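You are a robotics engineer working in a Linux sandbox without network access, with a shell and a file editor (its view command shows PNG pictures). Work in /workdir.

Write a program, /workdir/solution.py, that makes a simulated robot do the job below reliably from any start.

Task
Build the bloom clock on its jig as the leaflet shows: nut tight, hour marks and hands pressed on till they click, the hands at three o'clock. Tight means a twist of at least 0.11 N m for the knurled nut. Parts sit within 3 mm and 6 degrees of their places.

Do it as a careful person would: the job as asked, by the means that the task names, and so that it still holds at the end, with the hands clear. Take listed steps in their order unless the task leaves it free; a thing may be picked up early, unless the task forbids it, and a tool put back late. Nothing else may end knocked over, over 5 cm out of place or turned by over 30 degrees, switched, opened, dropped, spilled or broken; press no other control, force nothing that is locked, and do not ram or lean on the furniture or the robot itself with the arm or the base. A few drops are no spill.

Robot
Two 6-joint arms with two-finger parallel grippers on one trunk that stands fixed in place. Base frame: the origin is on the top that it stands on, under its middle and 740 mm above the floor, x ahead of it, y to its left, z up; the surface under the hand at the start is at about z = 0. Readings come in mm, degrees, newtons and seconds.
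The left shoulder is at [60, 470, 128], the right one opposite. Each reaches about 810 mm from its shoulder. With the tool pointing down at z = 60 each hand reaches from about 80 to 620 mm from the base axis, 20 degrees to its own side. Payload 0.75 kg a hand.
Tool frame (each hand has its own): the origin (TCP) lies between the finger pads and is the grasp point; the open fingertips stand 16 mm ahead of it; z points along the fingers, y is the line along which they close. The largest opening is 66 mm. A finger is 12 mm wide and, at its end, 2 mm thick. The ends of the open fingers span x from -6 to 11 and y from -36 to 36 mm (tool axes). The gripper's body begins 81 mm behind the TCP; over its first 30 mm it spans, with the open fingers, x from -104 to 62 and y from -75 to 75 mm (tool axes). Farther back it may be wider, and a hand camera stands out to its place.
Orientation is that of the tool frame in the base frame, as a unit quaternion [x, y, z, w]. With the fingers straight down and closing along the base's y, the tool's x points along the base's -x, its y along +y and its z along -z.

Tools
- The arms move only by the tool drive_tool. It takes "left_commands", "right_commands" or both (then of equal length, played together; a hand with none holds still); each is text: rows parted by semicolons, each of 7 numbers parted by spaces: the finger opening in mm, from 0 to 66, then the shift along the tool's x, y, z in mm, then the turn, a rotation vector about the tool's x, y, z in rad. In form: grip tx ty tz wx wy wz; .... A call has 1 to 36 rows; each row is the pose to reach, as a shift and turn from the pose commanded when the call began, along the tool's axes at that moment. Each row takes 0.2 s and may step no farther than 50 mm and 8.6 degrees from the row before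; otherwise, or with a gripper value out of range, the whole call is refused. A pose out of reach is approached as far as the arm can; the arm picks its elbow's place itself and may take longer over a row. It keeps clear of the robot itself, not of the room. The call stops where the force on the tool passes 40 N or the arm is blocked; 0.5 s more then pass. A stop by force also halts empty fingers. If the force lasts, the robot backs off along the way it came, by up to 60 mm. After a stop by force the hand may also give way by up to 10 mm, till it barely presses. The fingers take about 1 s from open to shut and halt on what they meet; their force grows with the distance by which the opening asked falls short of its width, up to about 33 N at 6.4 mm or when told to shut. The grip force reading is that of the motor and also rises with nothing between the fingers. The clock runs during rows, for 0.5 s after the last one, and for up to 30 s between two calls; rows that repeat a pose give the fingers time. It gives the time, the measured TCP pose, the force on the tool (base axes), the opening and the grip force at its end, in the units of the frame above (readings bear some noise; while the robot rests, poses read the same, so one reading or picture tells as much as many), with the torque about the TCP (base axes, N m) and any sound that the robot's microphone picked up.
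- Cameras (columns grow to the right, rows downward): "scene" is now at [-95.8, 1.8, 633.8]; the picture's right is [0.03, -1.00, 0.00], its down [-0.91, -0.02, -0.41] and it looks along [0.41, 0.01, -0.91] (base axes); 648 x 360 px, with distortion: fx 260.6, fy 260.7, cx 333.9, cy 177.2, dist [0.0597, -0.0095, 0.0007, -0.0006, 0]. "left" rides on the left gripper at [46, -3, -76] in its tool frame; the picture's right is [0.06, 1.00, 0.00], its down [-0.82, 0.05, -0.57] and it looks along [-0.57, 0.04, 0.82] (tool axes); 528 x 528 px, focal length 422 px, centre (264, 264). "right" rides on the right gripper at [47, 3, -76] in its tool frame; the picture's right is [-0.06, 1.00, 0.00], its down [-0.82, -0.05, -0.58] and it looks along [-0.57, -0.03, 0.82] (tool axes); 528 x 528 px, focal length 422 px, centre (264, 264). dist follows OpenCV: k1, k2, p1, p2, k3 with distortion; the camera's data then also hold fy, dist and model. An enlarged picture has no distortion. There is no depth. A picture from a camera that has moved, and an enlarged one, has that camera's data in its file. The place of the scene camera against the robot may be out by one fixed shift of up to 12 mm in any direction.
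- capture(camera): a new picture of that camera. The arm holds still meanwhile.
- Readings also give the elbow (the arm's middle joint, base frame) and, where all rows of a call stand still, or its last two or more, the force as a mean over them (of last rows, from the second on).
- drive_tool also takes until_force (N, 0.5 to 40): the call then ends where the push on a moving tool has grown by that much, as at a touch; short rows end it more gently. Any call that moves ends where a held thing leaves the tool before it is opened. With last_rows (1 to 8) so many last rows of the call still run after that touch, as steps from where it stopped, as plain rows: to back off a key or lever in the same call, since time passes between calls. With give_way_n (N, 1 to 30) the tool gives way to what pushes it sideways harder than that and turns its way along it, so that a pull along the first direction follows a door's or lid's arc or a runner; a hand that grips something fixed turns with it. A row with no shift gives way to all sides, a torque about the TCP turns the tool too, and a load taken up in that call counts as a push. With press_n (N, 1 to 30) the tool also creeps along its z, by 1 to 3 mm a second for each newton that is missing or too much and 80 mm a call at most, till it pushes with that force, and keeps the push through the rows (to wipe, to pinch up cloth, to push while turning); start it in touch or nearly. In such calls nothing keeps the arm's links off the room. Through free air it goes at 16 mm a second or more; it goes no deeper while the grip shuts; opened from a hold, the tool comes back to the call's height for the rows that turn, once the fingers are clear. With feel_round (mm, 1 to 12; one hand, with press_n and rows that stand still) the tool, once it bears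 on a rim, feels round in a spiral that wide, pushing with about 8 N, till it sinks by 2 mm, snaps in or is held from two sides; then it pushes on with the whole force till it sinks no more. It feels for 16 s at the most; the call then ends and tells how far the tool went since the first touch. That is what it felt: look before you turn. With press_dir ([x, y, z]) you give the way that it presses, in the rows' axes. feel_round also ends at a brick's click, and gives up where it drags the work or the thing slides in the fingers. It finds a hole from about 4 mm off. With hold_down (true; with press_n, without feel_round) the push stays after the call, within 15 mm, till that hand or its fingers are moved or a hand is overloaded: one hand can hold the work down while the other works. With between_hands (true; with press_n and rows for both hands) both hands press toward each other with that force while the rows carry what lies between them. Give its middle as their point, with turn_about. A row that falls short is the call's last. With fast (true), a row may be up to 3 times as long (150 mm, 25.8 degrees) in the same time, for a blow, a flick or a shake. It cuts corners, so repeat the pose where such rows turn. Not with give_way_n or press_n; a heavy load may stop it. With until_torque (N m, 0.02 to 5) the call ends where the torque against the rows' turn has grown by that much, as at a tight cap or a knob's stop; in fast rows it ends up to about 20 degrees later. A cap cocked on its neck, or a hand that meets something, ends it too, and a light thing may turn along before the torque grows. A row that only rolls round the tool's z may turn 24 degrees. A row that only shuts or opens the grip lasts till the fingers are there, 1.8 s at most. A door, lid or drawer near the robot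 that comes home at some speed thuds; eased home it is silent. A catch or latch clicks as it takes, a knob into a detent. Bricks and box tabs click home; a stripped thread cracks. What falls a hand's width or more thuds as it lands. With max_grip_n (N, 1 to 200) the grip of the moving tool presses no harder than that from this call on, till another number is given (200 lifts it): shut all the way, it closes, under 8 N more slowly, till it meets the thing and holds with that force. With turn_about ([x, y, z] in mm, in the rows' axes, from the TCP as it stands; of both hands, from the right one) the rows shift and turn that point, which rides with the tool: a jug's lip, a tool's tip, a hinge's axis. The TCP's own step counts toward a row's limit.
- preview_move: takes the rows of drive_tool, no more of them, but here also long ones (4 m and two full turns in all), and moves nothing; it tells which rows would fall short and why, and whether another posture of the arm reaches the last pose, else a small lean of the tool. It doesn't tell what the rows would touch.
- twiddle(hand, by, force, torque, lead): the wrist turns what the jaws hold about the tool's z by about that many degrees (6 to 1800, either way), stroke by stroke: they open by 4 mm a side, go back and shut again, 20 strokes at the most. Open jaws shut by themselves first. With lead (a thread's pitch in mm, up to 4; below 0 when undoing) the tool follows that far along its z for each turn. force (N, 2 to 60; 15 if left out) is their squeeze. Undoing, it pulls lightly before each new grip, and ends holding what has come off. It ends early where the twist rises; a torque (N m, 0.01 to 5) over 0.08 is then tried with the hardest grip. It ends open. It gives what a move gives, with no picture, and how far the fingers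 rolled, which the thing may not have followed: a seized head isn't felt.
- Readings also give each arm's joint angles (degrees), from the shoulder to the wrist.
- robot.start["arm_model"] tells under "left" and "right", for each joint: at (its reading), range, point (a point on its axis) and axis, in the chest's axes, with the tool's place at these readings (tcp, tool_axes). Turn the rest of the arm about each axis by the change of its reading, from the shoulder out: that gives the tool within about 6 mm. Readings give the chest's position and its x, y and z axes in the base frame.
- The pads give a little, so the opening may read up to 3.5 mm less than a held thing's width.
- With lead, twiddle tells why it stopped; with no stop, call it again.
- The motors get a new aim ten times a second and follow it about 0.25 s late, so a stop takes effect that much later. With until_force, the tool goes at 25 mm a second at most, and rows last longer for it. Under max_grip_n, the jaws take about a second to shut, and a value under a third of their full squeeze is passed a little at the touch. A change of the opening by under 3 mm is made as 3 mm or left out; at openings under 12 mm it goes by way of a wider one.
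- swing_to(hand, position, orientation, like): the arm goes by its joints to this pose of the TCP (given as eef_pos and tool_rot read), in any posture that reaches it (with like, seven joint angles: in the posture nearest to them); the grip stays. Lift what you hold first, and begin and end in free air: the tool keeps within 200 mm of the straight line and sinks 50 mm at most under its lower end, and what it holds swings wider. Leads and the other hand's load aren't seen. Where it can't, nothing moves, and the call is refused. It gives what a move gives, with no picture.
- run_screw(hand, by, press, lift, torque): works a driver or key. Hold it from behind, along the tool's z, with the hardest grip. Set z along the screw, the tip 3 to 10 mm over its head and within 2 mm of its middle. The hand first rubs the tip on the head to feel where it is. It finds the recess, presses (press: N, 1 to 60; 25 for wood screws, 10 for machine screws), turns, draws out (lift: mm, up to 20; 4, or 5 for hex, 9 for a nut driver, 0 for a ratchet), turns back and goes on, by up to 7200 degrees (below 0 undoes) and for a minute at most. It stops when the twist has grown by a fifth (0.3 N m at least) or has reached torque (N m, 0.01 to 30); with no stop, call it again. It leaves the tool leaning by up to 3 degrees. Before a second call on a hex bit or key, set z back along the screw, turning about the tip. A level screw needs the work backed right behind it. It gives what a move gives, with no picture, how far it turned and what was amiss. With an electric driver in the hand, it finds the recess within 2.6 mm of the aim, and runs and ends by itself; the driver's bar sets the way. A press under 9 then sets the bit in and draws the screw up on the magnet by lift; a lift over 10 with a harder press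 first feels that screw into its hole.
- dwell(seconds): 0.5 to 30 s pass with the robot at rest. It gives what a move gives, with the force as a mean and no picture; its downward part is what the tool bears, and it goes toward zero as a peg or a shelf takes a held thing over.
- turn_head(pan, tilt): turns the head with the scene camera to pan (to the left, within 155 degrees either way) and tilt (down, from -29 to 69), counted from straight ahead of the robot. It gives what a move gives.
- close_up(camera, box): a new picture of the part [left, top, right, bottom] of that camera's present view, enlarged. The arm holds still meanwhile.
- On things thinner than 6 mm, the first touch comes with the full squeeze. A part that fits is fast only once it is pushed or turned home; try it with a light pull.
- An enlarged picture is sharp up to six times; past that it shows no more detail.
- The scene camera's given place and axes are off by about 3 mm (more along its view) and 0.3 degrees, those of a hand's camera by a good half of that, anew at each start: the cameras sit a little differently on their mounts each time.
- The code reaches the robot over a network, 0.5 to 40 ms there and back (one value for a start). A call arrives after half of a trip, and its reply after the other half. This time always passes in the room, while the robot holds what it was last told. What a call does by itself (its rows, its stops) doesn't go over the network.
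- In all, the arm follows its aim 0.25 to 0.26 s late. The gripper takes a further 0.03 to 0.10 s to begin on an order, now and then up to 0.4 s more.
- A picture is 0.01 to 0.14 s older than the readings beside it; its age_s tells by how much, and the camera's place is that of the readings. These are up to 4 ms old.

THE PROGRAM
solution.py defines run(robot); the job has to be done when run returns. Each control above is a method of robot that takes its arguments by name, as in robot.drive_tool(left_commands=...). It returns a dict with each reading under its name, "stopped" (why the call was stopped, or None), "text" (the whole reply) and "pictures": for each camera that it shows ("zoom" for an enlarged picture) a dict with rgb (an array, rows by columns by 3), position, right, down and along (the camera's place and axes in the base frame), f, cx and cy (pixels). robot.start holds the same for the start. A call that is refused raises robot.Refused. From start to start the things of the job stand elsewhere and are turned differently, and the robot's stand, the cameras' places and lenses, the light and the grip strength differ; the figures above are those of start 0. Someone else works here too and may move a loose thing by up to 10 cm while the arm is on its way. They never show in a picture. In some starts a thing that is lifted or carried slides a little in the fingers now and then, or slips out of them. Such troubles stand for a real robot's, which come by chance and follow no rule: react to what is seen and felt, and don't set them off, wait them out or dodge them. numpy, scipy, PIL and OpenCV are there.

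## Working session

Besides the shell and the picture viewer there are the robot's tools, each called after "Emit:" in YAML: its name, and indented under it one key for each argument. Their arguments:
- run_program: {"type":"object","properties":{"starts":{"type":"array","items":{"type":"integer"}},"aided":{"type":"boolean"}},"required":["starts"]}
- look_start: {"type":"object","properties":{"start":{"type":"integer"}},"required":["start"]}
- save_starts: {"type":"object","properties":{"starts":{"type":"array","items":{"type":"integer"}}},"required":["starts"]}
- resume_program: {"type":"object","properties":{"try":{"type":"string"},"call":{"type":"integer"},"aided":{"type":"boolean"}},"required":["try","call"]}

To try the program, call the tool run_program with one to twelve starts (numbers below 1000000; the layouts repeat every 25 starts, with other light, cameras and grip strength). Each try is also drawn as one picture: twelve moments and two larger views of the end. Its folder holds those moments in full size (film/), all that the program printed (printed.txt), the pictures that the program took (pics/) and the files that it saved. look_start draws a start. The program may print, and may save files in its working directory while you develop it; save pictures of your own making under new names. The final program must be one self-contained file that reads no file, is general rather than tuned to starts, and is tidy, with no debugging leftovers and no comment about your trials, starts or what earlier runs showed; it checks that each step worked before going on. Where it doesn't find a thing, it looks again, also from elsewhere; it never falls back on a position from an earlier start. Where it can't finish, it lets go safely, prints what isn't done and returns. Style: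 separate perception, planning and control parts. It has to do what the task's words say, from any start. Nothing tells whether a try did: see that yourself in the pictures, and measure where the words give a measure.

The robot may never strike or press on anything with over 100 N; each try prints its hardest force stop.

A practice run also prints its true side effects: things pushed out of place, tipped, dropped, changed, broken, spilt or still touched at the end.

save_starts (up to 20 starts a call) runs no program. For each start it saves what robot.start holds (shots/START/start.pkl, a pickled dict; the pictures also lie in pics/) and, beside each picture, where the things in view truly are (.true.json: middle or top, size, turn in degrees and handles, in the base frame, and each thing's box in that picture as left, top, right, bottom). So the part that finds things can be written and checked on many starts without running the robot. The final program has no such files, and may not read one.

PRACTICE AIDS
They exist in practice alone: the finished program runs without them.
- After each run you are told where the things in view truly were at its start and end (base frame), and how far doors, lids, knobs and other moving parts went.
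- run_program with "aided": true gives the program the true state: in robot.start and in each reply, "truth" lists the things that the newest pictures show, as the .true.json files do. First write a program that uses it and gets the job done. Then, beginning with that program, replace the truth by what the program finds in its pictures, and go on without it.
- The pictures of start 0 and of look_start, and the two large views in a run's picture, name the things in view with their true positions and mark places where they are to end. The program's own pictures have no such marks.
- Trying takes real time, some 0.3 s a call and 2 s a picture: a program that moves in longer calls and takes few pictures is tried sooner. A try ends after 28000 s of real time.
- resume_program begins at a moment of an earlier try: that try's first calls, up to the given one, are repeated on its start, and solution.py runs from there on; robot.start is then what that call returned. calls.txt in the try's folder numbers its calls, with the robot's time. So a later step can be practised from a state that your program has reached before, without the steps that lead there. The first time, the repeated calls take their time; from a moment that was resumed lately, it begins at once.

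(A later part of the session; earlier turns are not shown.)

```bash
cd /workdir; sed -n '/checkpoint hour hand/,$p' runs/038_start0/trace.txt | head -26 | cut -c1-230; echo; sed -n '/checkpoint hour hand/,$p' runs/038_start7/trace.txt | cut -c1-230; awk '$1>1130 && $1<1215' runs/038_start7/drive.txt | cut -c1-150 | tail -n 32
```

```text
== checkpoint hour hand call 938 t=1132.7
238 t=1136 survey n=[0. 0. 0. 0. 0. 1. 0.] board=[ 356.66 -280.73    0.58]
239 t=1140 examine minute hand [ 205.75 -407.64    0.  ] tilt 0.0 [(0.93, 'mi', 0), (0.93, 'mi', 0), (0.93, 'mi', 0), (0.93, 'mi', 0), ('free', 0.93, 0.9, (-1.1))] d=[-0.42  0.71  0.  ] [0.   0.   0.27]
240 t=1143 hover minute hand [ 205.5  -408.01    0.  ] tilt 0.0 [(0.99, 'mi', 0)] d=[-0.25 -0.36  0.  ] [ 0.    0.   -0.08] lean=0.27 pitch=0.0
241 t=1162 settle ok=0.0 secs=18.0 miss=[ 3.47  1.55 -5.36]
242 t=1164 gripped opening=12.5 off=[ 3.15  1.49 -5.57]
243 t=1166 held minute hand [ 202.83 -407.12   36.61] tilt 1.0 [(0.95, 'mi', 1)] d=[-1.15  1.15 -0.38] [-0.2   0.41 -2.89]
244 t=1171 held minute hand [304.65 -41.69 117.45] tilt 0.8 [(0.92, 'mi', 1)] d=[ 0.02 -0.01  0.23] [0.42 0.2  0.03]
245 t=1171 shaft movement [309.36 -57.82  40.  ] tilt 0.0 [(0.92, 'mi', 1)] d=[ 0.4   0.21 -0.  ] [0. 0. 0.] share=0.86
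246 t=1179 settle ok=1.0 secs=5.6 miss=[ -0.     0.7  -43.39]
247 t=1183 sunk off=[-1.5  -2.6   7.75]
248 t=1188 sunk off=[-2.37 -4.23  7.42]
249 t=1192 sunk off=[-3.55 -5.31  7.53]
250 t=1196 sunk off=[-4.28 -7.11  2.77]
251 t=1200 sunk off=[-4.82 -8.21  1.73]
252 t=1200 held minute hand [304.44 -65.36  85.49] tilt 12.0 [(0.9, 'mi', 12)] d=[-0.1   0.66  0.46] [ 5.73  2.55 -0.06]
253 t=1202 push force=10.0 F=[-11.6 -18.5  -4.2] p=[303.38 -66.34  87.22]
254 t=1205 push force=15.0 F=[-11.1 -19.3  -4.5] p=[302.48 -67.73  83.58]
255 t=1207 push force=20.0 F=[-12.2 -20.2  -5.8] p=[301.53 -69.4   81.49]
256 t=1207 pushed off=[ -7.83 -11.58  -1.81] clicks=0.0
257 t=1209 TROUBLE why=a pose is out of reach
258 t=1215 seated minute hand [309.88 -57.25  75.14] tilt 0.0 [(0.58, 'mi', 0), (0.63, 'mi', 0), (0.5, 'mi', 0), (0.61, 'mi', 0)] d=[ 0.52  0.57 -8.16] [ 0.    0.   24.57]
259 t=1215 TROUBLE why=there is no room to press from above
260 t=1217 seated NONE minute hand [309.36 -57.82  83.3 ] [(0.47, 'mi', 0), (0.48, 'mi', 0), (0.56, 'mi', 0), (0.44, 'mi', 0)]
261 t=1220 seated NONE minute hand [309.36 -57.82  83.3 ] [(0.49, 'mi', 0), (0.48, 'mi', 0), (0.49, 'mi', 0), (0.49, 'mi', 0)]
262 t=1220 TROUBLE why=the minute hand has not stayed in its place

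== checkpoint hour hand call 937 t=1123.5
246 t=1126 survey n=[0. 0. 0. 0. 0. 1. 0.] board=[ 401.99 -333.97   -0.33]
247 t=1130 examine minute hand [ 203.63 -477.16    0.  ] tilt 0.0 [(0.97, 'mi', 0), (0.96, 'mi', 0), (0.96, 'mi', 0), (0.97, 'mi', 0), ('free', 0.97, 0.95, (-0.9))] d=[0.02 0.85 0.  ] [0.   0.   0.67]
248 t=1135 hover minute hand [ 203.6  -477.09    0.  ] tilt 0.0 [(0.94, 'mi', 0)] d=[-0.02  0.07  0.  ] [ 0.    0.   -0.02] lean=9.73 pitch=10.0
249 t=1155 settle ok=0.0 secs=18.3 miss=[ 2.45  1.8  -4.77]
250 t=1156 gripped opening=0.0 off=[ 2.5  -0.71 -5.44]
251 t=1159 TROUBLE why=the minute hand is not between the fingers
252 t=1166 survey n=[0. 0. 0. 0. 0. 1. 0.] board=[ 402.05 -333.95   -0.3 ]
253 t=1169 examine minute hand [ 203.15 -483.38    0.  ] tilt 0.0 [(0.93, 'mi', 0), (0.93, 'mi', 0), (0.93, 'mi', 0), (0.94, 'mi', 0), ('free', 0.94, 0.91, (-0.9))] d=[-0.54  0.36  0.  ] [0.   0.   0.79]
254 t=1174 hover minute hand [ 203.42 -483.3     0.  ] tilt 0.0 [(0.9, 'mi', 0)] d=[0.27 0.08 0.  ] [0.   0.   0.07] lean=10.13 pitch=10.0
255 t=1195 settle ok=0.0 secs=18.5 miss=[ 2.5   1.75 -4.71]
256 t=1198 TROUBLE why=an arm was stopped: stopped in row 2 (right hand): the force on the tool passed its limit at 56 N (the readings are from after the stop); the commanded pose is now the measured one
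257 t=1204 survey n=[0. 0. 0. 0. 0. 1. 0.] board=[ 402.01 -333.95   -0.32]
258 t=1208 examine minute hand [ 207.73 -496.93    0.  ] tilt 0.0 [(0.91, 'mi', 0), (0.92, 'mi', 0), (0.93, 'mi', 0), (0.92, 'mi', 0), ('free', 0.93, 0.91, (-1.2))] d=[-0.67  0.72  0.  ] [0.   0.   0.48]
259 t=1213 hover NONE minute hand [ 207.73 -496.93    0.  ] [(0.0, 'mi', 0)] lean=0.25 pitch=0.0
260 t=1213 TROUBLE why=the minute hand is no longer where it was
261 t=1218 survey n=[0. 0. 0. 0. 0. 1. 0.] board=[ 401.99 -333.96   -0.33]
262 t=1222 examine minute hand [ 184.66 -552.31    0.  ] tilt 0.0 [(0.89, 'mi', 0), (0.89, 'mi', 0), (0.9, 'mi', 0), (0.9, 'mi', 0), ('free', 0.9, 0.89, (-0.4))] d=[-0.24  0.68  0.  ] [0.   0.   0.64]
263 t=1225 hover minute hand [ 184.56 -552.37    0.  ] tilt 0.0 [(0.87, 'mi', 0)] d=[-0.1  -0.07  0.  ] [0.   0.   0.03] lean=10.26 pitch=10.0
264 t=1244 settle ok=0.0 secs=17.9 miss=[ 3.09 -1.16 -8.73]
265 t=1245 gripped opening=0.0 off=[ 3.95  1.68 -8.28]
266 t=1248 TROUBLE why=the minute hand is not between the fingers
267 t=1255 survey n=[0. 0. 0. 0. 0. 1. 0.] board=[ 401.98 -333.95   -0.33]
268 t=1259 examine minute hand [ 182.77 -547.16    0.  ] tilt 0.0 [(0.84, 'mi', 0), (0.85, 'mi', 0), (0.85, 'mi', 0), (0.85, 'mi', 0), ('free', 0.85, 0.88, (-0.8))] d=[-0.4   0.78  0.  ] [0.   0.   0.32]
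269 t=1265 hover minute hand [ 182.57 -547.41    0.  ] tilt 0.0 [(0.89, 'mi', 0)] d=[-0.2  -0.25  0.  ] [0.   0.   0.06] lean=19.33 pitch=18.0
270 t=1285 settle ok=0.0 secs=17.9 miss=[ 3.95 -1.23 -7.45]
271 t=1286 gripped opening=0.0 off=[ 5.24  2.2  -6.31]
272 t=1288 TROUBLE why=the minute hand is not between the fingers
1153.8 r n=3 [ 207.72 -474.26   22.8 ] q=[ 10.4 -13.7 150.5 -10.9  57.5   6.3] F=[-7.3 -0.5 -4.2] op=26.5 gf=0.0  
1155.2 r n=3 [ 207.39 -474.97   22.64] q=[ 10.7 -13.3 150.3 -11.4  57.9   7. ] F=[-0.1 -0.6 -3.1] op=26.5 gf=0.0  
1156.5 r n=2 [ 208.28 -474.06   23.73] q=[ 10.9 -13.7 150.3 -11.3  57.8   7.1] F=[-0.5  0.3  1.9] op=0.0 gf=22.8  
1158.6 r n=8 [ 206.97 -474.93   57.51] q=[ 11.4 -20.  147.3 -11.   67.4   6.3] F=[ 3.4  2.2 -3.5] op=0.0 gf=22.8  
1160.9 r n=9 [ 205.99 -475.32  108.51] q=[ 12.3 -26.8 141.1 -11.   80.4   4.9] F=[ 2.9  1.2 -2.4] op=0.0 gf=22.8  
1163.1 r n=2 [ 205.99 -474.92  108.61] q=[ 12.4 -26.8 141.1 -10.9  80.5   5.1] F=[ 1.4  0.5 -0.4] op=30.0 gf=0.2  
1165.6 r n=10 [ 296.85 -372.82  305.65] q=[ 22.5 -17.9  93.5  -0.6 104.3  22.2] F=[-4.9 -1.6 -7. ] op=30.0 gf=0.0  
1169.4 r n=11 [ 194.93 -483.89  106.67] q=[ -3.8 -28.  141.6  -1.8  81.   -3.2] F=[ 2.6 -0.2 -0.9] op=50.0 gf=0.1  
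1174.4 r n=19 [ 212.87 -478.44   54.64] q=[  3.4 -22.8 148.6  -6.   62.7 -22.7] F=[-1.   0.5  3.2] op=26.0 gf=0.1  
1176.8 r n=9 [ 208.34 -481.51   28.47] q=[  2.  -18.9 152.1  -6.2  55.5 -23. ] F=[-0.2 -1.3 -2. ] op=26.0 gf=0.0  
1177.9 r n=3 [ 206.27 -481.33   22.73] q=[  2.9 -16.7 152.   -7.   55.1 -22.3] F=[-5.2 -0.8 -2.8] op=26.0 gf=0.0  
1179.0 r n=3 [ 206.37 -480.75   22.26] q=[  3.9 -16.4 152.   -7.6  55.2 -21.6] F=[ 0.6  0.2 -7.5] op=26.0 gf=0.1  
1180.3 r n=3 [ 206.57 -480.77   22.41] q=[  4.7 -16.2 151.9  -8.4  55.4 -20.8] F=[-0.6  1.1 -7.3] op=26.0 gf=0.0  
1181.6 r n=3 [ 206.87 -480.48   22.35] q=[  5.6 -16.  151.8  -9.1  55.5 -20. ] F=[-0.3  0.9 -4.6] op=26.0 gf=0.1  
1182.7 r n=3 [ 207.46 -480.09   22.78] q=[  6.4 -15.9 151.7  -9.6  55.6 -19.3] F=[-4.7 -0.4 -3.6] op=26.0 gf=0.0  
1183.8 r n=3 [ 206.81 -481.01   23.42] q=[  6.7 -15.9 151.7 -10.1  56.  -18.6] F=[-3.3 -2.1 -4. ] op=26.0 gf=0.0  
1184.9 r n=3 [ 206.44 -479.43   23.36] q=[  8.1 -15.6 151.6 -10.8  56.4 -17.5] F=[-4.   0.2 -3.7] op=26.0 gf=0.1  
1186.0 r n=3 [ 205.9  -480.13   22.49] q=[  8.4 -15.2 151.6 -11.3  56.4 -16.7] F=[-6.4 -1.8 -4.2] op=26.0 gf=0.1  
1187.2 r n=3 [ 206.6  -478.93   22.01] q=[  9.5 -14.8 151.6 -11.8  56.4 -16. ] F=[ 1.5  0.1 -6.3] op=26.0 gf=0.1  
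1188.4 r n=3 [ 206.84 -480.23   22.65] q=[  9.5 -14.8 151.5 -12.3  56.6 -15.3] F=[-1.  -2.3 -0.8] op=26.0 gf=0.0  
1189.5 r n=3 [ 206.85 -479.53   22.69] q=[ 10.6 -14.6 151.4 -13.   56.9 -14.6] F=[-3.5 -1.5 -3.7] op=26.0 gf=0.1  
1190.6 r n=3 [ 206.94 -478.53   22.01] q=[ 11.4 -14.  151.3 -13.3  57.  -13.9] F=[-7.1 -3.1 -3.7] op=26.0 gf=0.1  
1191.9 r n=3 [ 207.31 -478.62   21.74] q=[ 12.  -13.7 151.2 -13.9  57.1 -12.8] F=[-7.9 -2.4 -2.3] op=26.0 gf=0.0  
1193.0 r n=3 [ 206.7  -479.22   21.28] q=[ 12.5 -13.3 151.2 -14.4  57.3 -12.1] F=[-1.7 -1.3 -7.1] op=26.0 gf=0.1  
1194.2 r n=3 [ 207.06 -478.51   21.3 ] q=[ 13.2 -13.3 151.2 -14.8  57.3 -11.5] F=[ 0.  -0.8 -5.2] op=26.0 gf=0.2  
1195.3 r n=3 [ 206.34 -479.02   22.14] q=[ 13.7 -13.2 151.1 -15.3  57.9 -10.8] F=[-4.7 -2.7 -5.1] op=26.0 gf=0.1  
1197.5 r n=2 [ 207.03 -478.03   24.34] q=[ 14.  -13.8 151.  -15.2  58.3 -10.8] F=[ 2.   1.8 -2. ] op=0.0 gf=25.8  ['stops so far: 1, the hardest at 56
1199.8 r n=9 [ 206.57 -477.95   69.04] q=[ 13.9 -22.  146.6 -13.5  70.5 -14.4] F=[ 1.4  2.2 -4. ] op=0.0 gf=26.3  ['stops so far: 1, the hardest at 56
1201.6 r n=2 [ 206.56 -477.85   69.03] q=[ 13.9 -22.1 146.6 -13.5  70.5 -14.2] F=[-2.4 -1.5  1.9] op=30.0 gf=0.0  ['stops so far: 1, the hardest at 56
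1204.3 r n=11 [ 299.26 -376.62  299.3 ] q=[ 20.9 -18.   94.9   0.1 103.   20.9] F=[-3.1 -0.4 -4.6] op=30.0 gf=0.1  ['stops so far: 1, the hardest at 5
1208.1 r n=11 [ 198.52 -494.96   99.5 ] q=[-11.8 -25.9 141.7   0.9  79.    2.8] F=[-0.4  2.6 -2.5] op=50.0 gf=0.0  ['stops so far: 1, the hardest at 5
1213.1 r n=20 [ 211.26 -495.89   46.46] q=[-10.6 -28.6 153.8   0.5  54.6 -33.5] F=[0.5 0.2 1.7] op=26.0 gf=0.1  ['stops so far: 1, the hardest at 56 N
```

```bash
cd /workdir; grep -h " face \| jig " runs/038_start2/trace.txt | cut -c1-170;  grep -h " jig \|face p=" runs/038_start*/trace.txt | cut -c1-170; sed -n '/checkpoint small mark 7/,$p' runs/038_start2/trace.txt | head -24 | cut -c1-200; sed -n '/checkpoint small mark 2/,$p' runs/038_start8/trace.txt | cut -c1-200
```

```text
  0 t=107 jig d=[0.03 0.12 0.13] share=0.91
== checkpoint measuring the jig call 81 t=108.5
 26 t=227 face off=[-0.    0.02 -0.01] turn=[-0.01  0.02  0.  ] z=50.92
 27 t=241 face off=[-0.9   0.15 -0.62] turn=[ 0.91 -0.06 -0.36] z=124.38
 28 t=243 face off=[ 0.62 -0.54 -0.41] turn=[-0.57  0.18  0.  ] z=96.59
 29 t=245 face off=[-0.03  0.99  0.48] turn=[-0.05 -0.01 -0.14] z=97.48
 30 t=246 face off=[-0.61 -0.94 -0.57] turn=[ 0.53 -0.25  0.06] z=96.43
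 31 t=248 face off=[-0.51 -0.87  0.59] turn=[ 0.25 -0.2  -0.11] z=97.59
 32 t=250 face off=[ 0.1  -0.01 -0.5 ] turn=[-0.26  0.04 -0.03] z=96.5
 33 t=252 face off=[0.92 0.57 0.41] turn=[-0.43  0.03  0.14] z=82.91
 34 t=254 face off=[ 0.11  0.69 -0.53] turn=[ 0.01 -0.1   0.05] z=81.97
 35 t=255 face off=[-0.25  0.07 -0.46] turn=[ 0.23 -0.18 -0.01] z=82.04
 36 t=265 face off=[ 0.64 -0.05  2.  ] turn=[-0.02  0.1  -0.04] z=65.5
== checkpoint face call 224 t=266.1
 77 t=526 face p=[313.55 -61.71  65.07] yaw=-6.33 m=[312.91 -62.53  40.  ]
== checkpoint measuring the face call 373 t=527.0
  0 t=118 jig d=[-0.03 -0.01  0.14] share=0.92
== checkpoint measuring the jig call 82 t=119.1
 62 t=509 face p=[310.09 -57.41  65.05] yaw=0.36 m=[309.22 -58.12  40.  ]
  0 t=116 jig d=[-0.3   0.15  0.14] share=0.92
== checkpoint measuring the jig call 78 t=117.4
 74 t=501 face p=[313.13 -60.87  64.99] yaw=-1.3 m=[311.64 -62.35  40.  ]
  0 t=107 jig d=[0.03 0.12 0.13] share=0.91
== checkpoint measuring the jig call 81 t=108.5
 77 t=526 face p=[313.55 -61.71  65.07] yaw=-6.33 m=[312.91 -62.53  40.  ]
  0 t=124 jig d=[-0.19 -0.08  0.06] share=0.92
== checkpoint measuring the jig call 86 t=124.6
 69 t=510 face p=[358.21 -58.27  65.02] yaw=1.6 m=[358.35 -59.88  40.  ]
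  0 t=120 jig d=[-0.21  0.11  0.04] share=0.92
== checkpoint measuring the jig call 84 t=120.7
109 t=648 face p=[312.19 -60.56  64.99] yaw=-1.13 m=[310.67 -62.31  40.  ]
  0 t=113 jig d=[0.44 0.22 0.28] share=0.89
== checkpoint measuring the jig call 84 t=114.0
 68 t=500 face p=[ 357.83 -106.68   65.01] yaw=-2.03 m=[ 357.78 -107.87   40.  ]
  0 t=129 jig d=[0.02 0.28 0.05] share=0.88
== checkpoint measuring the jig call 81 t=130.0
 72 t=524 face p=[ 357.65 -110.11   65.02] yaw=-0.6 m=[ 356.87 -111.17   40.  ]
  0 t=102 jig d=[ 0.44  0.1  -0.21] share=0.9
== checkpoint measuring the jig call 83 t=102.8
 73 t=560 face p=[303.57 -61.74  65.  ] yaw=-0.27 m=[303.13 -63.19  40.  ]
== checkpoint small mark 7 call 851 t=1032.4
226 t=1036 survey n=[1. 0. 0. 0. 1. 1. 0.] board=[ 356.78 -285.94    0.16]
227 t=1036 awkward p=[ 273.   -263.28   14.  ] axis=[ 0.  0. -1.]
228 t=1052 hover small mark [ 273.22 -263.27   14.  ] tilt 180.0 [(0.95, 'sm', 180)] d=[0.21 0.01 0.  ] [0. 0. 0.] lean=39.79 pitch=140.0
229 t=1055 settle ok=1.0 secs=1.1 miss=[0.13 0.21 0.61]
230 t=1056 gripped opening=11.8 off=[-0.29 -0.3   0.55]
231 t=1059 held small mark [ 273.1  -264.08   40.04] tilt 179.7 [(1.0, 'sm', 180)] d=[-0.3  -0.14 -0.53] [ 0.09  0.02 -0.  ]
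232 t=1065 held small mark [ 216.37 -356.69   25.54] tilt 90.2 [(1.0, 'sm', 90)] d=[-0.07  0.07  0.01] [-0.01 -0.09 -0.  ]
233 t=1077 survey n=[1. 0. 0. 0. 1. 1. 0.] board=[ 356.81 -285.95    0.17]
234 t=1083 examine small mark [ 203.12 -349.6     6.5 ] tilt 90.3 [(1.0, 'sm', 90), (0.41, 'sm', 0), (0.51, 'sm', 52), (0.54, 'sm', 180), ('free', 1.0, 1.0, (-0.3))] d=[-5.11  4.39  6.5 ] [ 35.08  85.
235 t=1093 hover small mark [ 203.5  -349.52    6.5 ] tilt 90.3 [(1.0, 'sm', 90)] d=[0.38 0.08 0.  ] [ 0.07 -0.03 -0.  ] lean=40.34 pitch=50.0
236 t=1096 settle ok=1.0 secs=1.1 miss=[ 0.1  -0.52  0.35]
237 t=1097 gripped opening=11.5 off=[-0.06  0.5   0.41]
238 t=1099 held small mark [ 204.47 -349.78   32.96] tilt 90.0 [(1.0, 'sm', 90)] d=[ 0.04  0.28 -0.53] [-0.18 -0.32  0.  ]
239 t=1106 held small mark [376.44  -5.15  79.13] tilt 0.0 [(1.0, 'sm', 0)] d=[ 0.09 -0.   -0.01] [ 0.02 -0.1  -0.  ]
240 t=1106 TROUBLE why=an hour's hole is not to be seen
241 t=1109 held small mark [376.72  -5.27 121.75] tilt 0.1 [(1.0, 'sm', 0)] d=[-0.07  0.03  0.02] [ 0.12 -0.03  0.  ]
242 t=1111 held small mark [376.26  -4.96  79.93] tilt 0.1 [(1.0, 'sm', 0)] d=[ 0.08 -0.03 -0.03] [-0.05  0.01 -0.  ]
243 t=1111 TROUBLE why=an hour's hole is not to be seen
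244 t=1113 held small mark [376.11  -5.32 122.26] tilt 0.2 [(1.0, 'sm', 0)] d=[-0.09  0.04  0.03] [ 0.09 -0.04  0.  ]
245 t=1115 held small mark [375.86  -4.45  79.43] tilt 0.3 [(1.0, 'sm', 0)] d=[ 0.09 -0.03 -0.03] [-0.04  0.03 -0.  ]
246 t=1115 TROUBLE why=an hour's hole is not to be seen
247 t=1117 held small mark [375.42  -4.45 122.05] tilt 0.2 [(1.0, 'sm', 0)] d=[-0.07  0.04  0.02] [ 0.11 -0.01 -0.  ]
248 t=1119 held small mark [375.4   -5.24  79.3 ] tilt 0.2 [(1.0, 'sm', 0)] d=[ 0.05 -0.02 -0.02] [-0.02  0.02 -0.  ]
== checkpoint small mark 2 call 649 t=810.2
148 t=814 survey n=[6. 0. 0. 0. 1. 1. 0.] board=[ 348.63 -286.27   -0.43]
149 t=817 examine small mark [ 286.12 -310.42    6.5 ] tilt 90.1 [(1.0, 'sm', 90), (0.4, 'sm', 45), (0.51, 'sm', 47), (1.0, 'sm', 90), ('free', 1.0, 0.99, (-0.7))] d=[ 9.15 -1.62  6.5 ] [-127.07    0.
150 t=825 hover small mark [ 286.45 -310.04    6.5 ] tilt 90.2 [(1.0, 'sm', 90)] d=[0.33 0.38 0.  ] [-0.09  0.06  0.  ] lean=39.83 pitch=50.0
151 t=836 settle ok=1.0 secs=9.1 miss=[-0.11 -0.27  0.12]
152 t=837 gripped opening=11.5 off=[-0.42 -0.62 -0.25]
153 t=840 held small mark [ 286.99 -310.09   34.79] tilt 89.8 [(1.0, 'sm', 90)] d=[ 0.44  0.04 -0.12] [ 1.03 -0.54 -0.  ]
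154 t=849 held small mark [385.16 -29.2   80.59] tilt 0.3 [(1.0, 'sm', 0)] d=[ 0.09 -0.02 -0.05] [0.   0.03 0.  ]
155 t=849 TROUBLE why=an hour's hole is not to be seen
156 t=852 held small mark [385.98 -29.4  122.72] tilt 0.4 [(1.0, 'sm', 0)] d=[ 0.13 -0.04 -0.02] [ 0.02 -0.24 -0.  ]
157 t=853 held small mark [384.3  -29.88  81.45] tilt 0.4 [(1.0, 'sm', 0)] d=[-0.15  0.05  0.03] [ 0.04  0.2  -0.  ]
158 t=853 TROUBLE why=an hour's hole is not to be seen
159 t=856 held small mark [384.99 -30.25 124.62] tilt 0.2 [(1.0, 'sm', 0)] d=[ 0.16 -0.06 -0.05] [-0.01 -0.11 -0.  ]
160 t=858 held small mark [384.57 -30.07  79.54] tilt 0.4 [(1.0, 'sm', 0)] d=[-0.12  0.05  0.03] [-0.01  0.12  0.  ]
161 t=858 TROUBLE why=an hour's hole is not to be seen
162 t=860 held small mark [384.85 -29.79 119.34] tilt 0.1 [(1.0, 'sm', 0)] d=[ 0.13 -0.05 -0.04] [-0.06 -0.13  0.  ]
163 t=862 held small mark [385.17 -31.46  79.21] tilt 0.3 [(1.0, 'sm', 0)] d=[-0.18  0.07  0.06] [ 0.08  0.15 -0.  ]
164 t=862 TROUBLE why=an hour's hole is not to be seen
165 t=864 held small mark [385.25 -32.82 124.66] tilt 0.8 [(1.0, 'sm', 1)] d=[ 0.04 -0.01 -0.  ] [ 0.14 -0.05 -0.  ]
166 t=866 held small mark [384.24 -31.96  77.01] tilt 0.2 [(1.0, 'sm', 0)] d=[-0.04  0.02  0.01] [-0.1   0.02  0.  ]
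167 t=866 hole hour=11.0 d=[-0.86  0.46 -0.38] pitch=50.34
168 t=872 settle ok=1.0 secs=3.4 miss=[-0.01 -0.05  0.52]
169 t=873 sunk off=[0.43 0.17 4.11]
170 t=877 sunk off=[0.94 0.59 3.83]
171 t=881 sunk off=[0.96 0.61 3.8 ]
172 t=885 sunk off=[1.08 0.53 3.77]
173 t=889 sunk off=[0.9  0.26 3.8 ]
174 t=889 TROUBLE why=the small mark does not go into its place
```

```bash
cd /workdir && wc -l src/*.py exp/*.py && cat build.sh
```

```text
    15 src/a_head.py
    88 src/b_dims.py
   182 src/c_geometry.py
   187 src/d_view.py
   124 src/d_zedges.py
    98 src/e_face.py
   149 src/f_survey.py
   183 src/g_close.py
    72 src/j_calibration.py
   159 src/k_bench.py
   162 src/l_plan.py
   170 src/l_transfer.py
    44 src/l_zface.py
   208 src/m_arm.py
    56 src/n_cameras.py
   132 src/p_rig.py
   217 src/q_hand.py
    91 src/r_pair.py
   275 src/s_job.py
    43 exp/base.py
    39 exp/calib.py
    66 exp/dev.py
    25 exp/e1.py
    29 exp/e10.py
    22 exp/e11.py
    61 exp/e12.py
    21 exp/e13.py
    19 exp/e14.py
    34 exp/e15.py
    20 exp/e16.py
    21 exp/e2.py
    24 exp/e3.py
    28 exp/e4.py
    24 exp/e5.py
    20 exp/e6.py
    19 exp/e7.py
    17 exp/e8.py
    11 exp/e9.py
    28 exp/fitcal.py
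    19 exp/fitcal2.py
    36 exp/fitcal3.py
    16 exp/main.py
    38 exp/rings.py
     1 exp/skip.py
    79 exp/trace.py
    26 exp/vis.py
  3398 total
#!/bin/bash
# build.sh [extra.py]: src/*.py (+ an experiment) -> solution.py
cd /workdir; cat src/*.py $@ > solution.py; python3 -m py_compile solution.py
```

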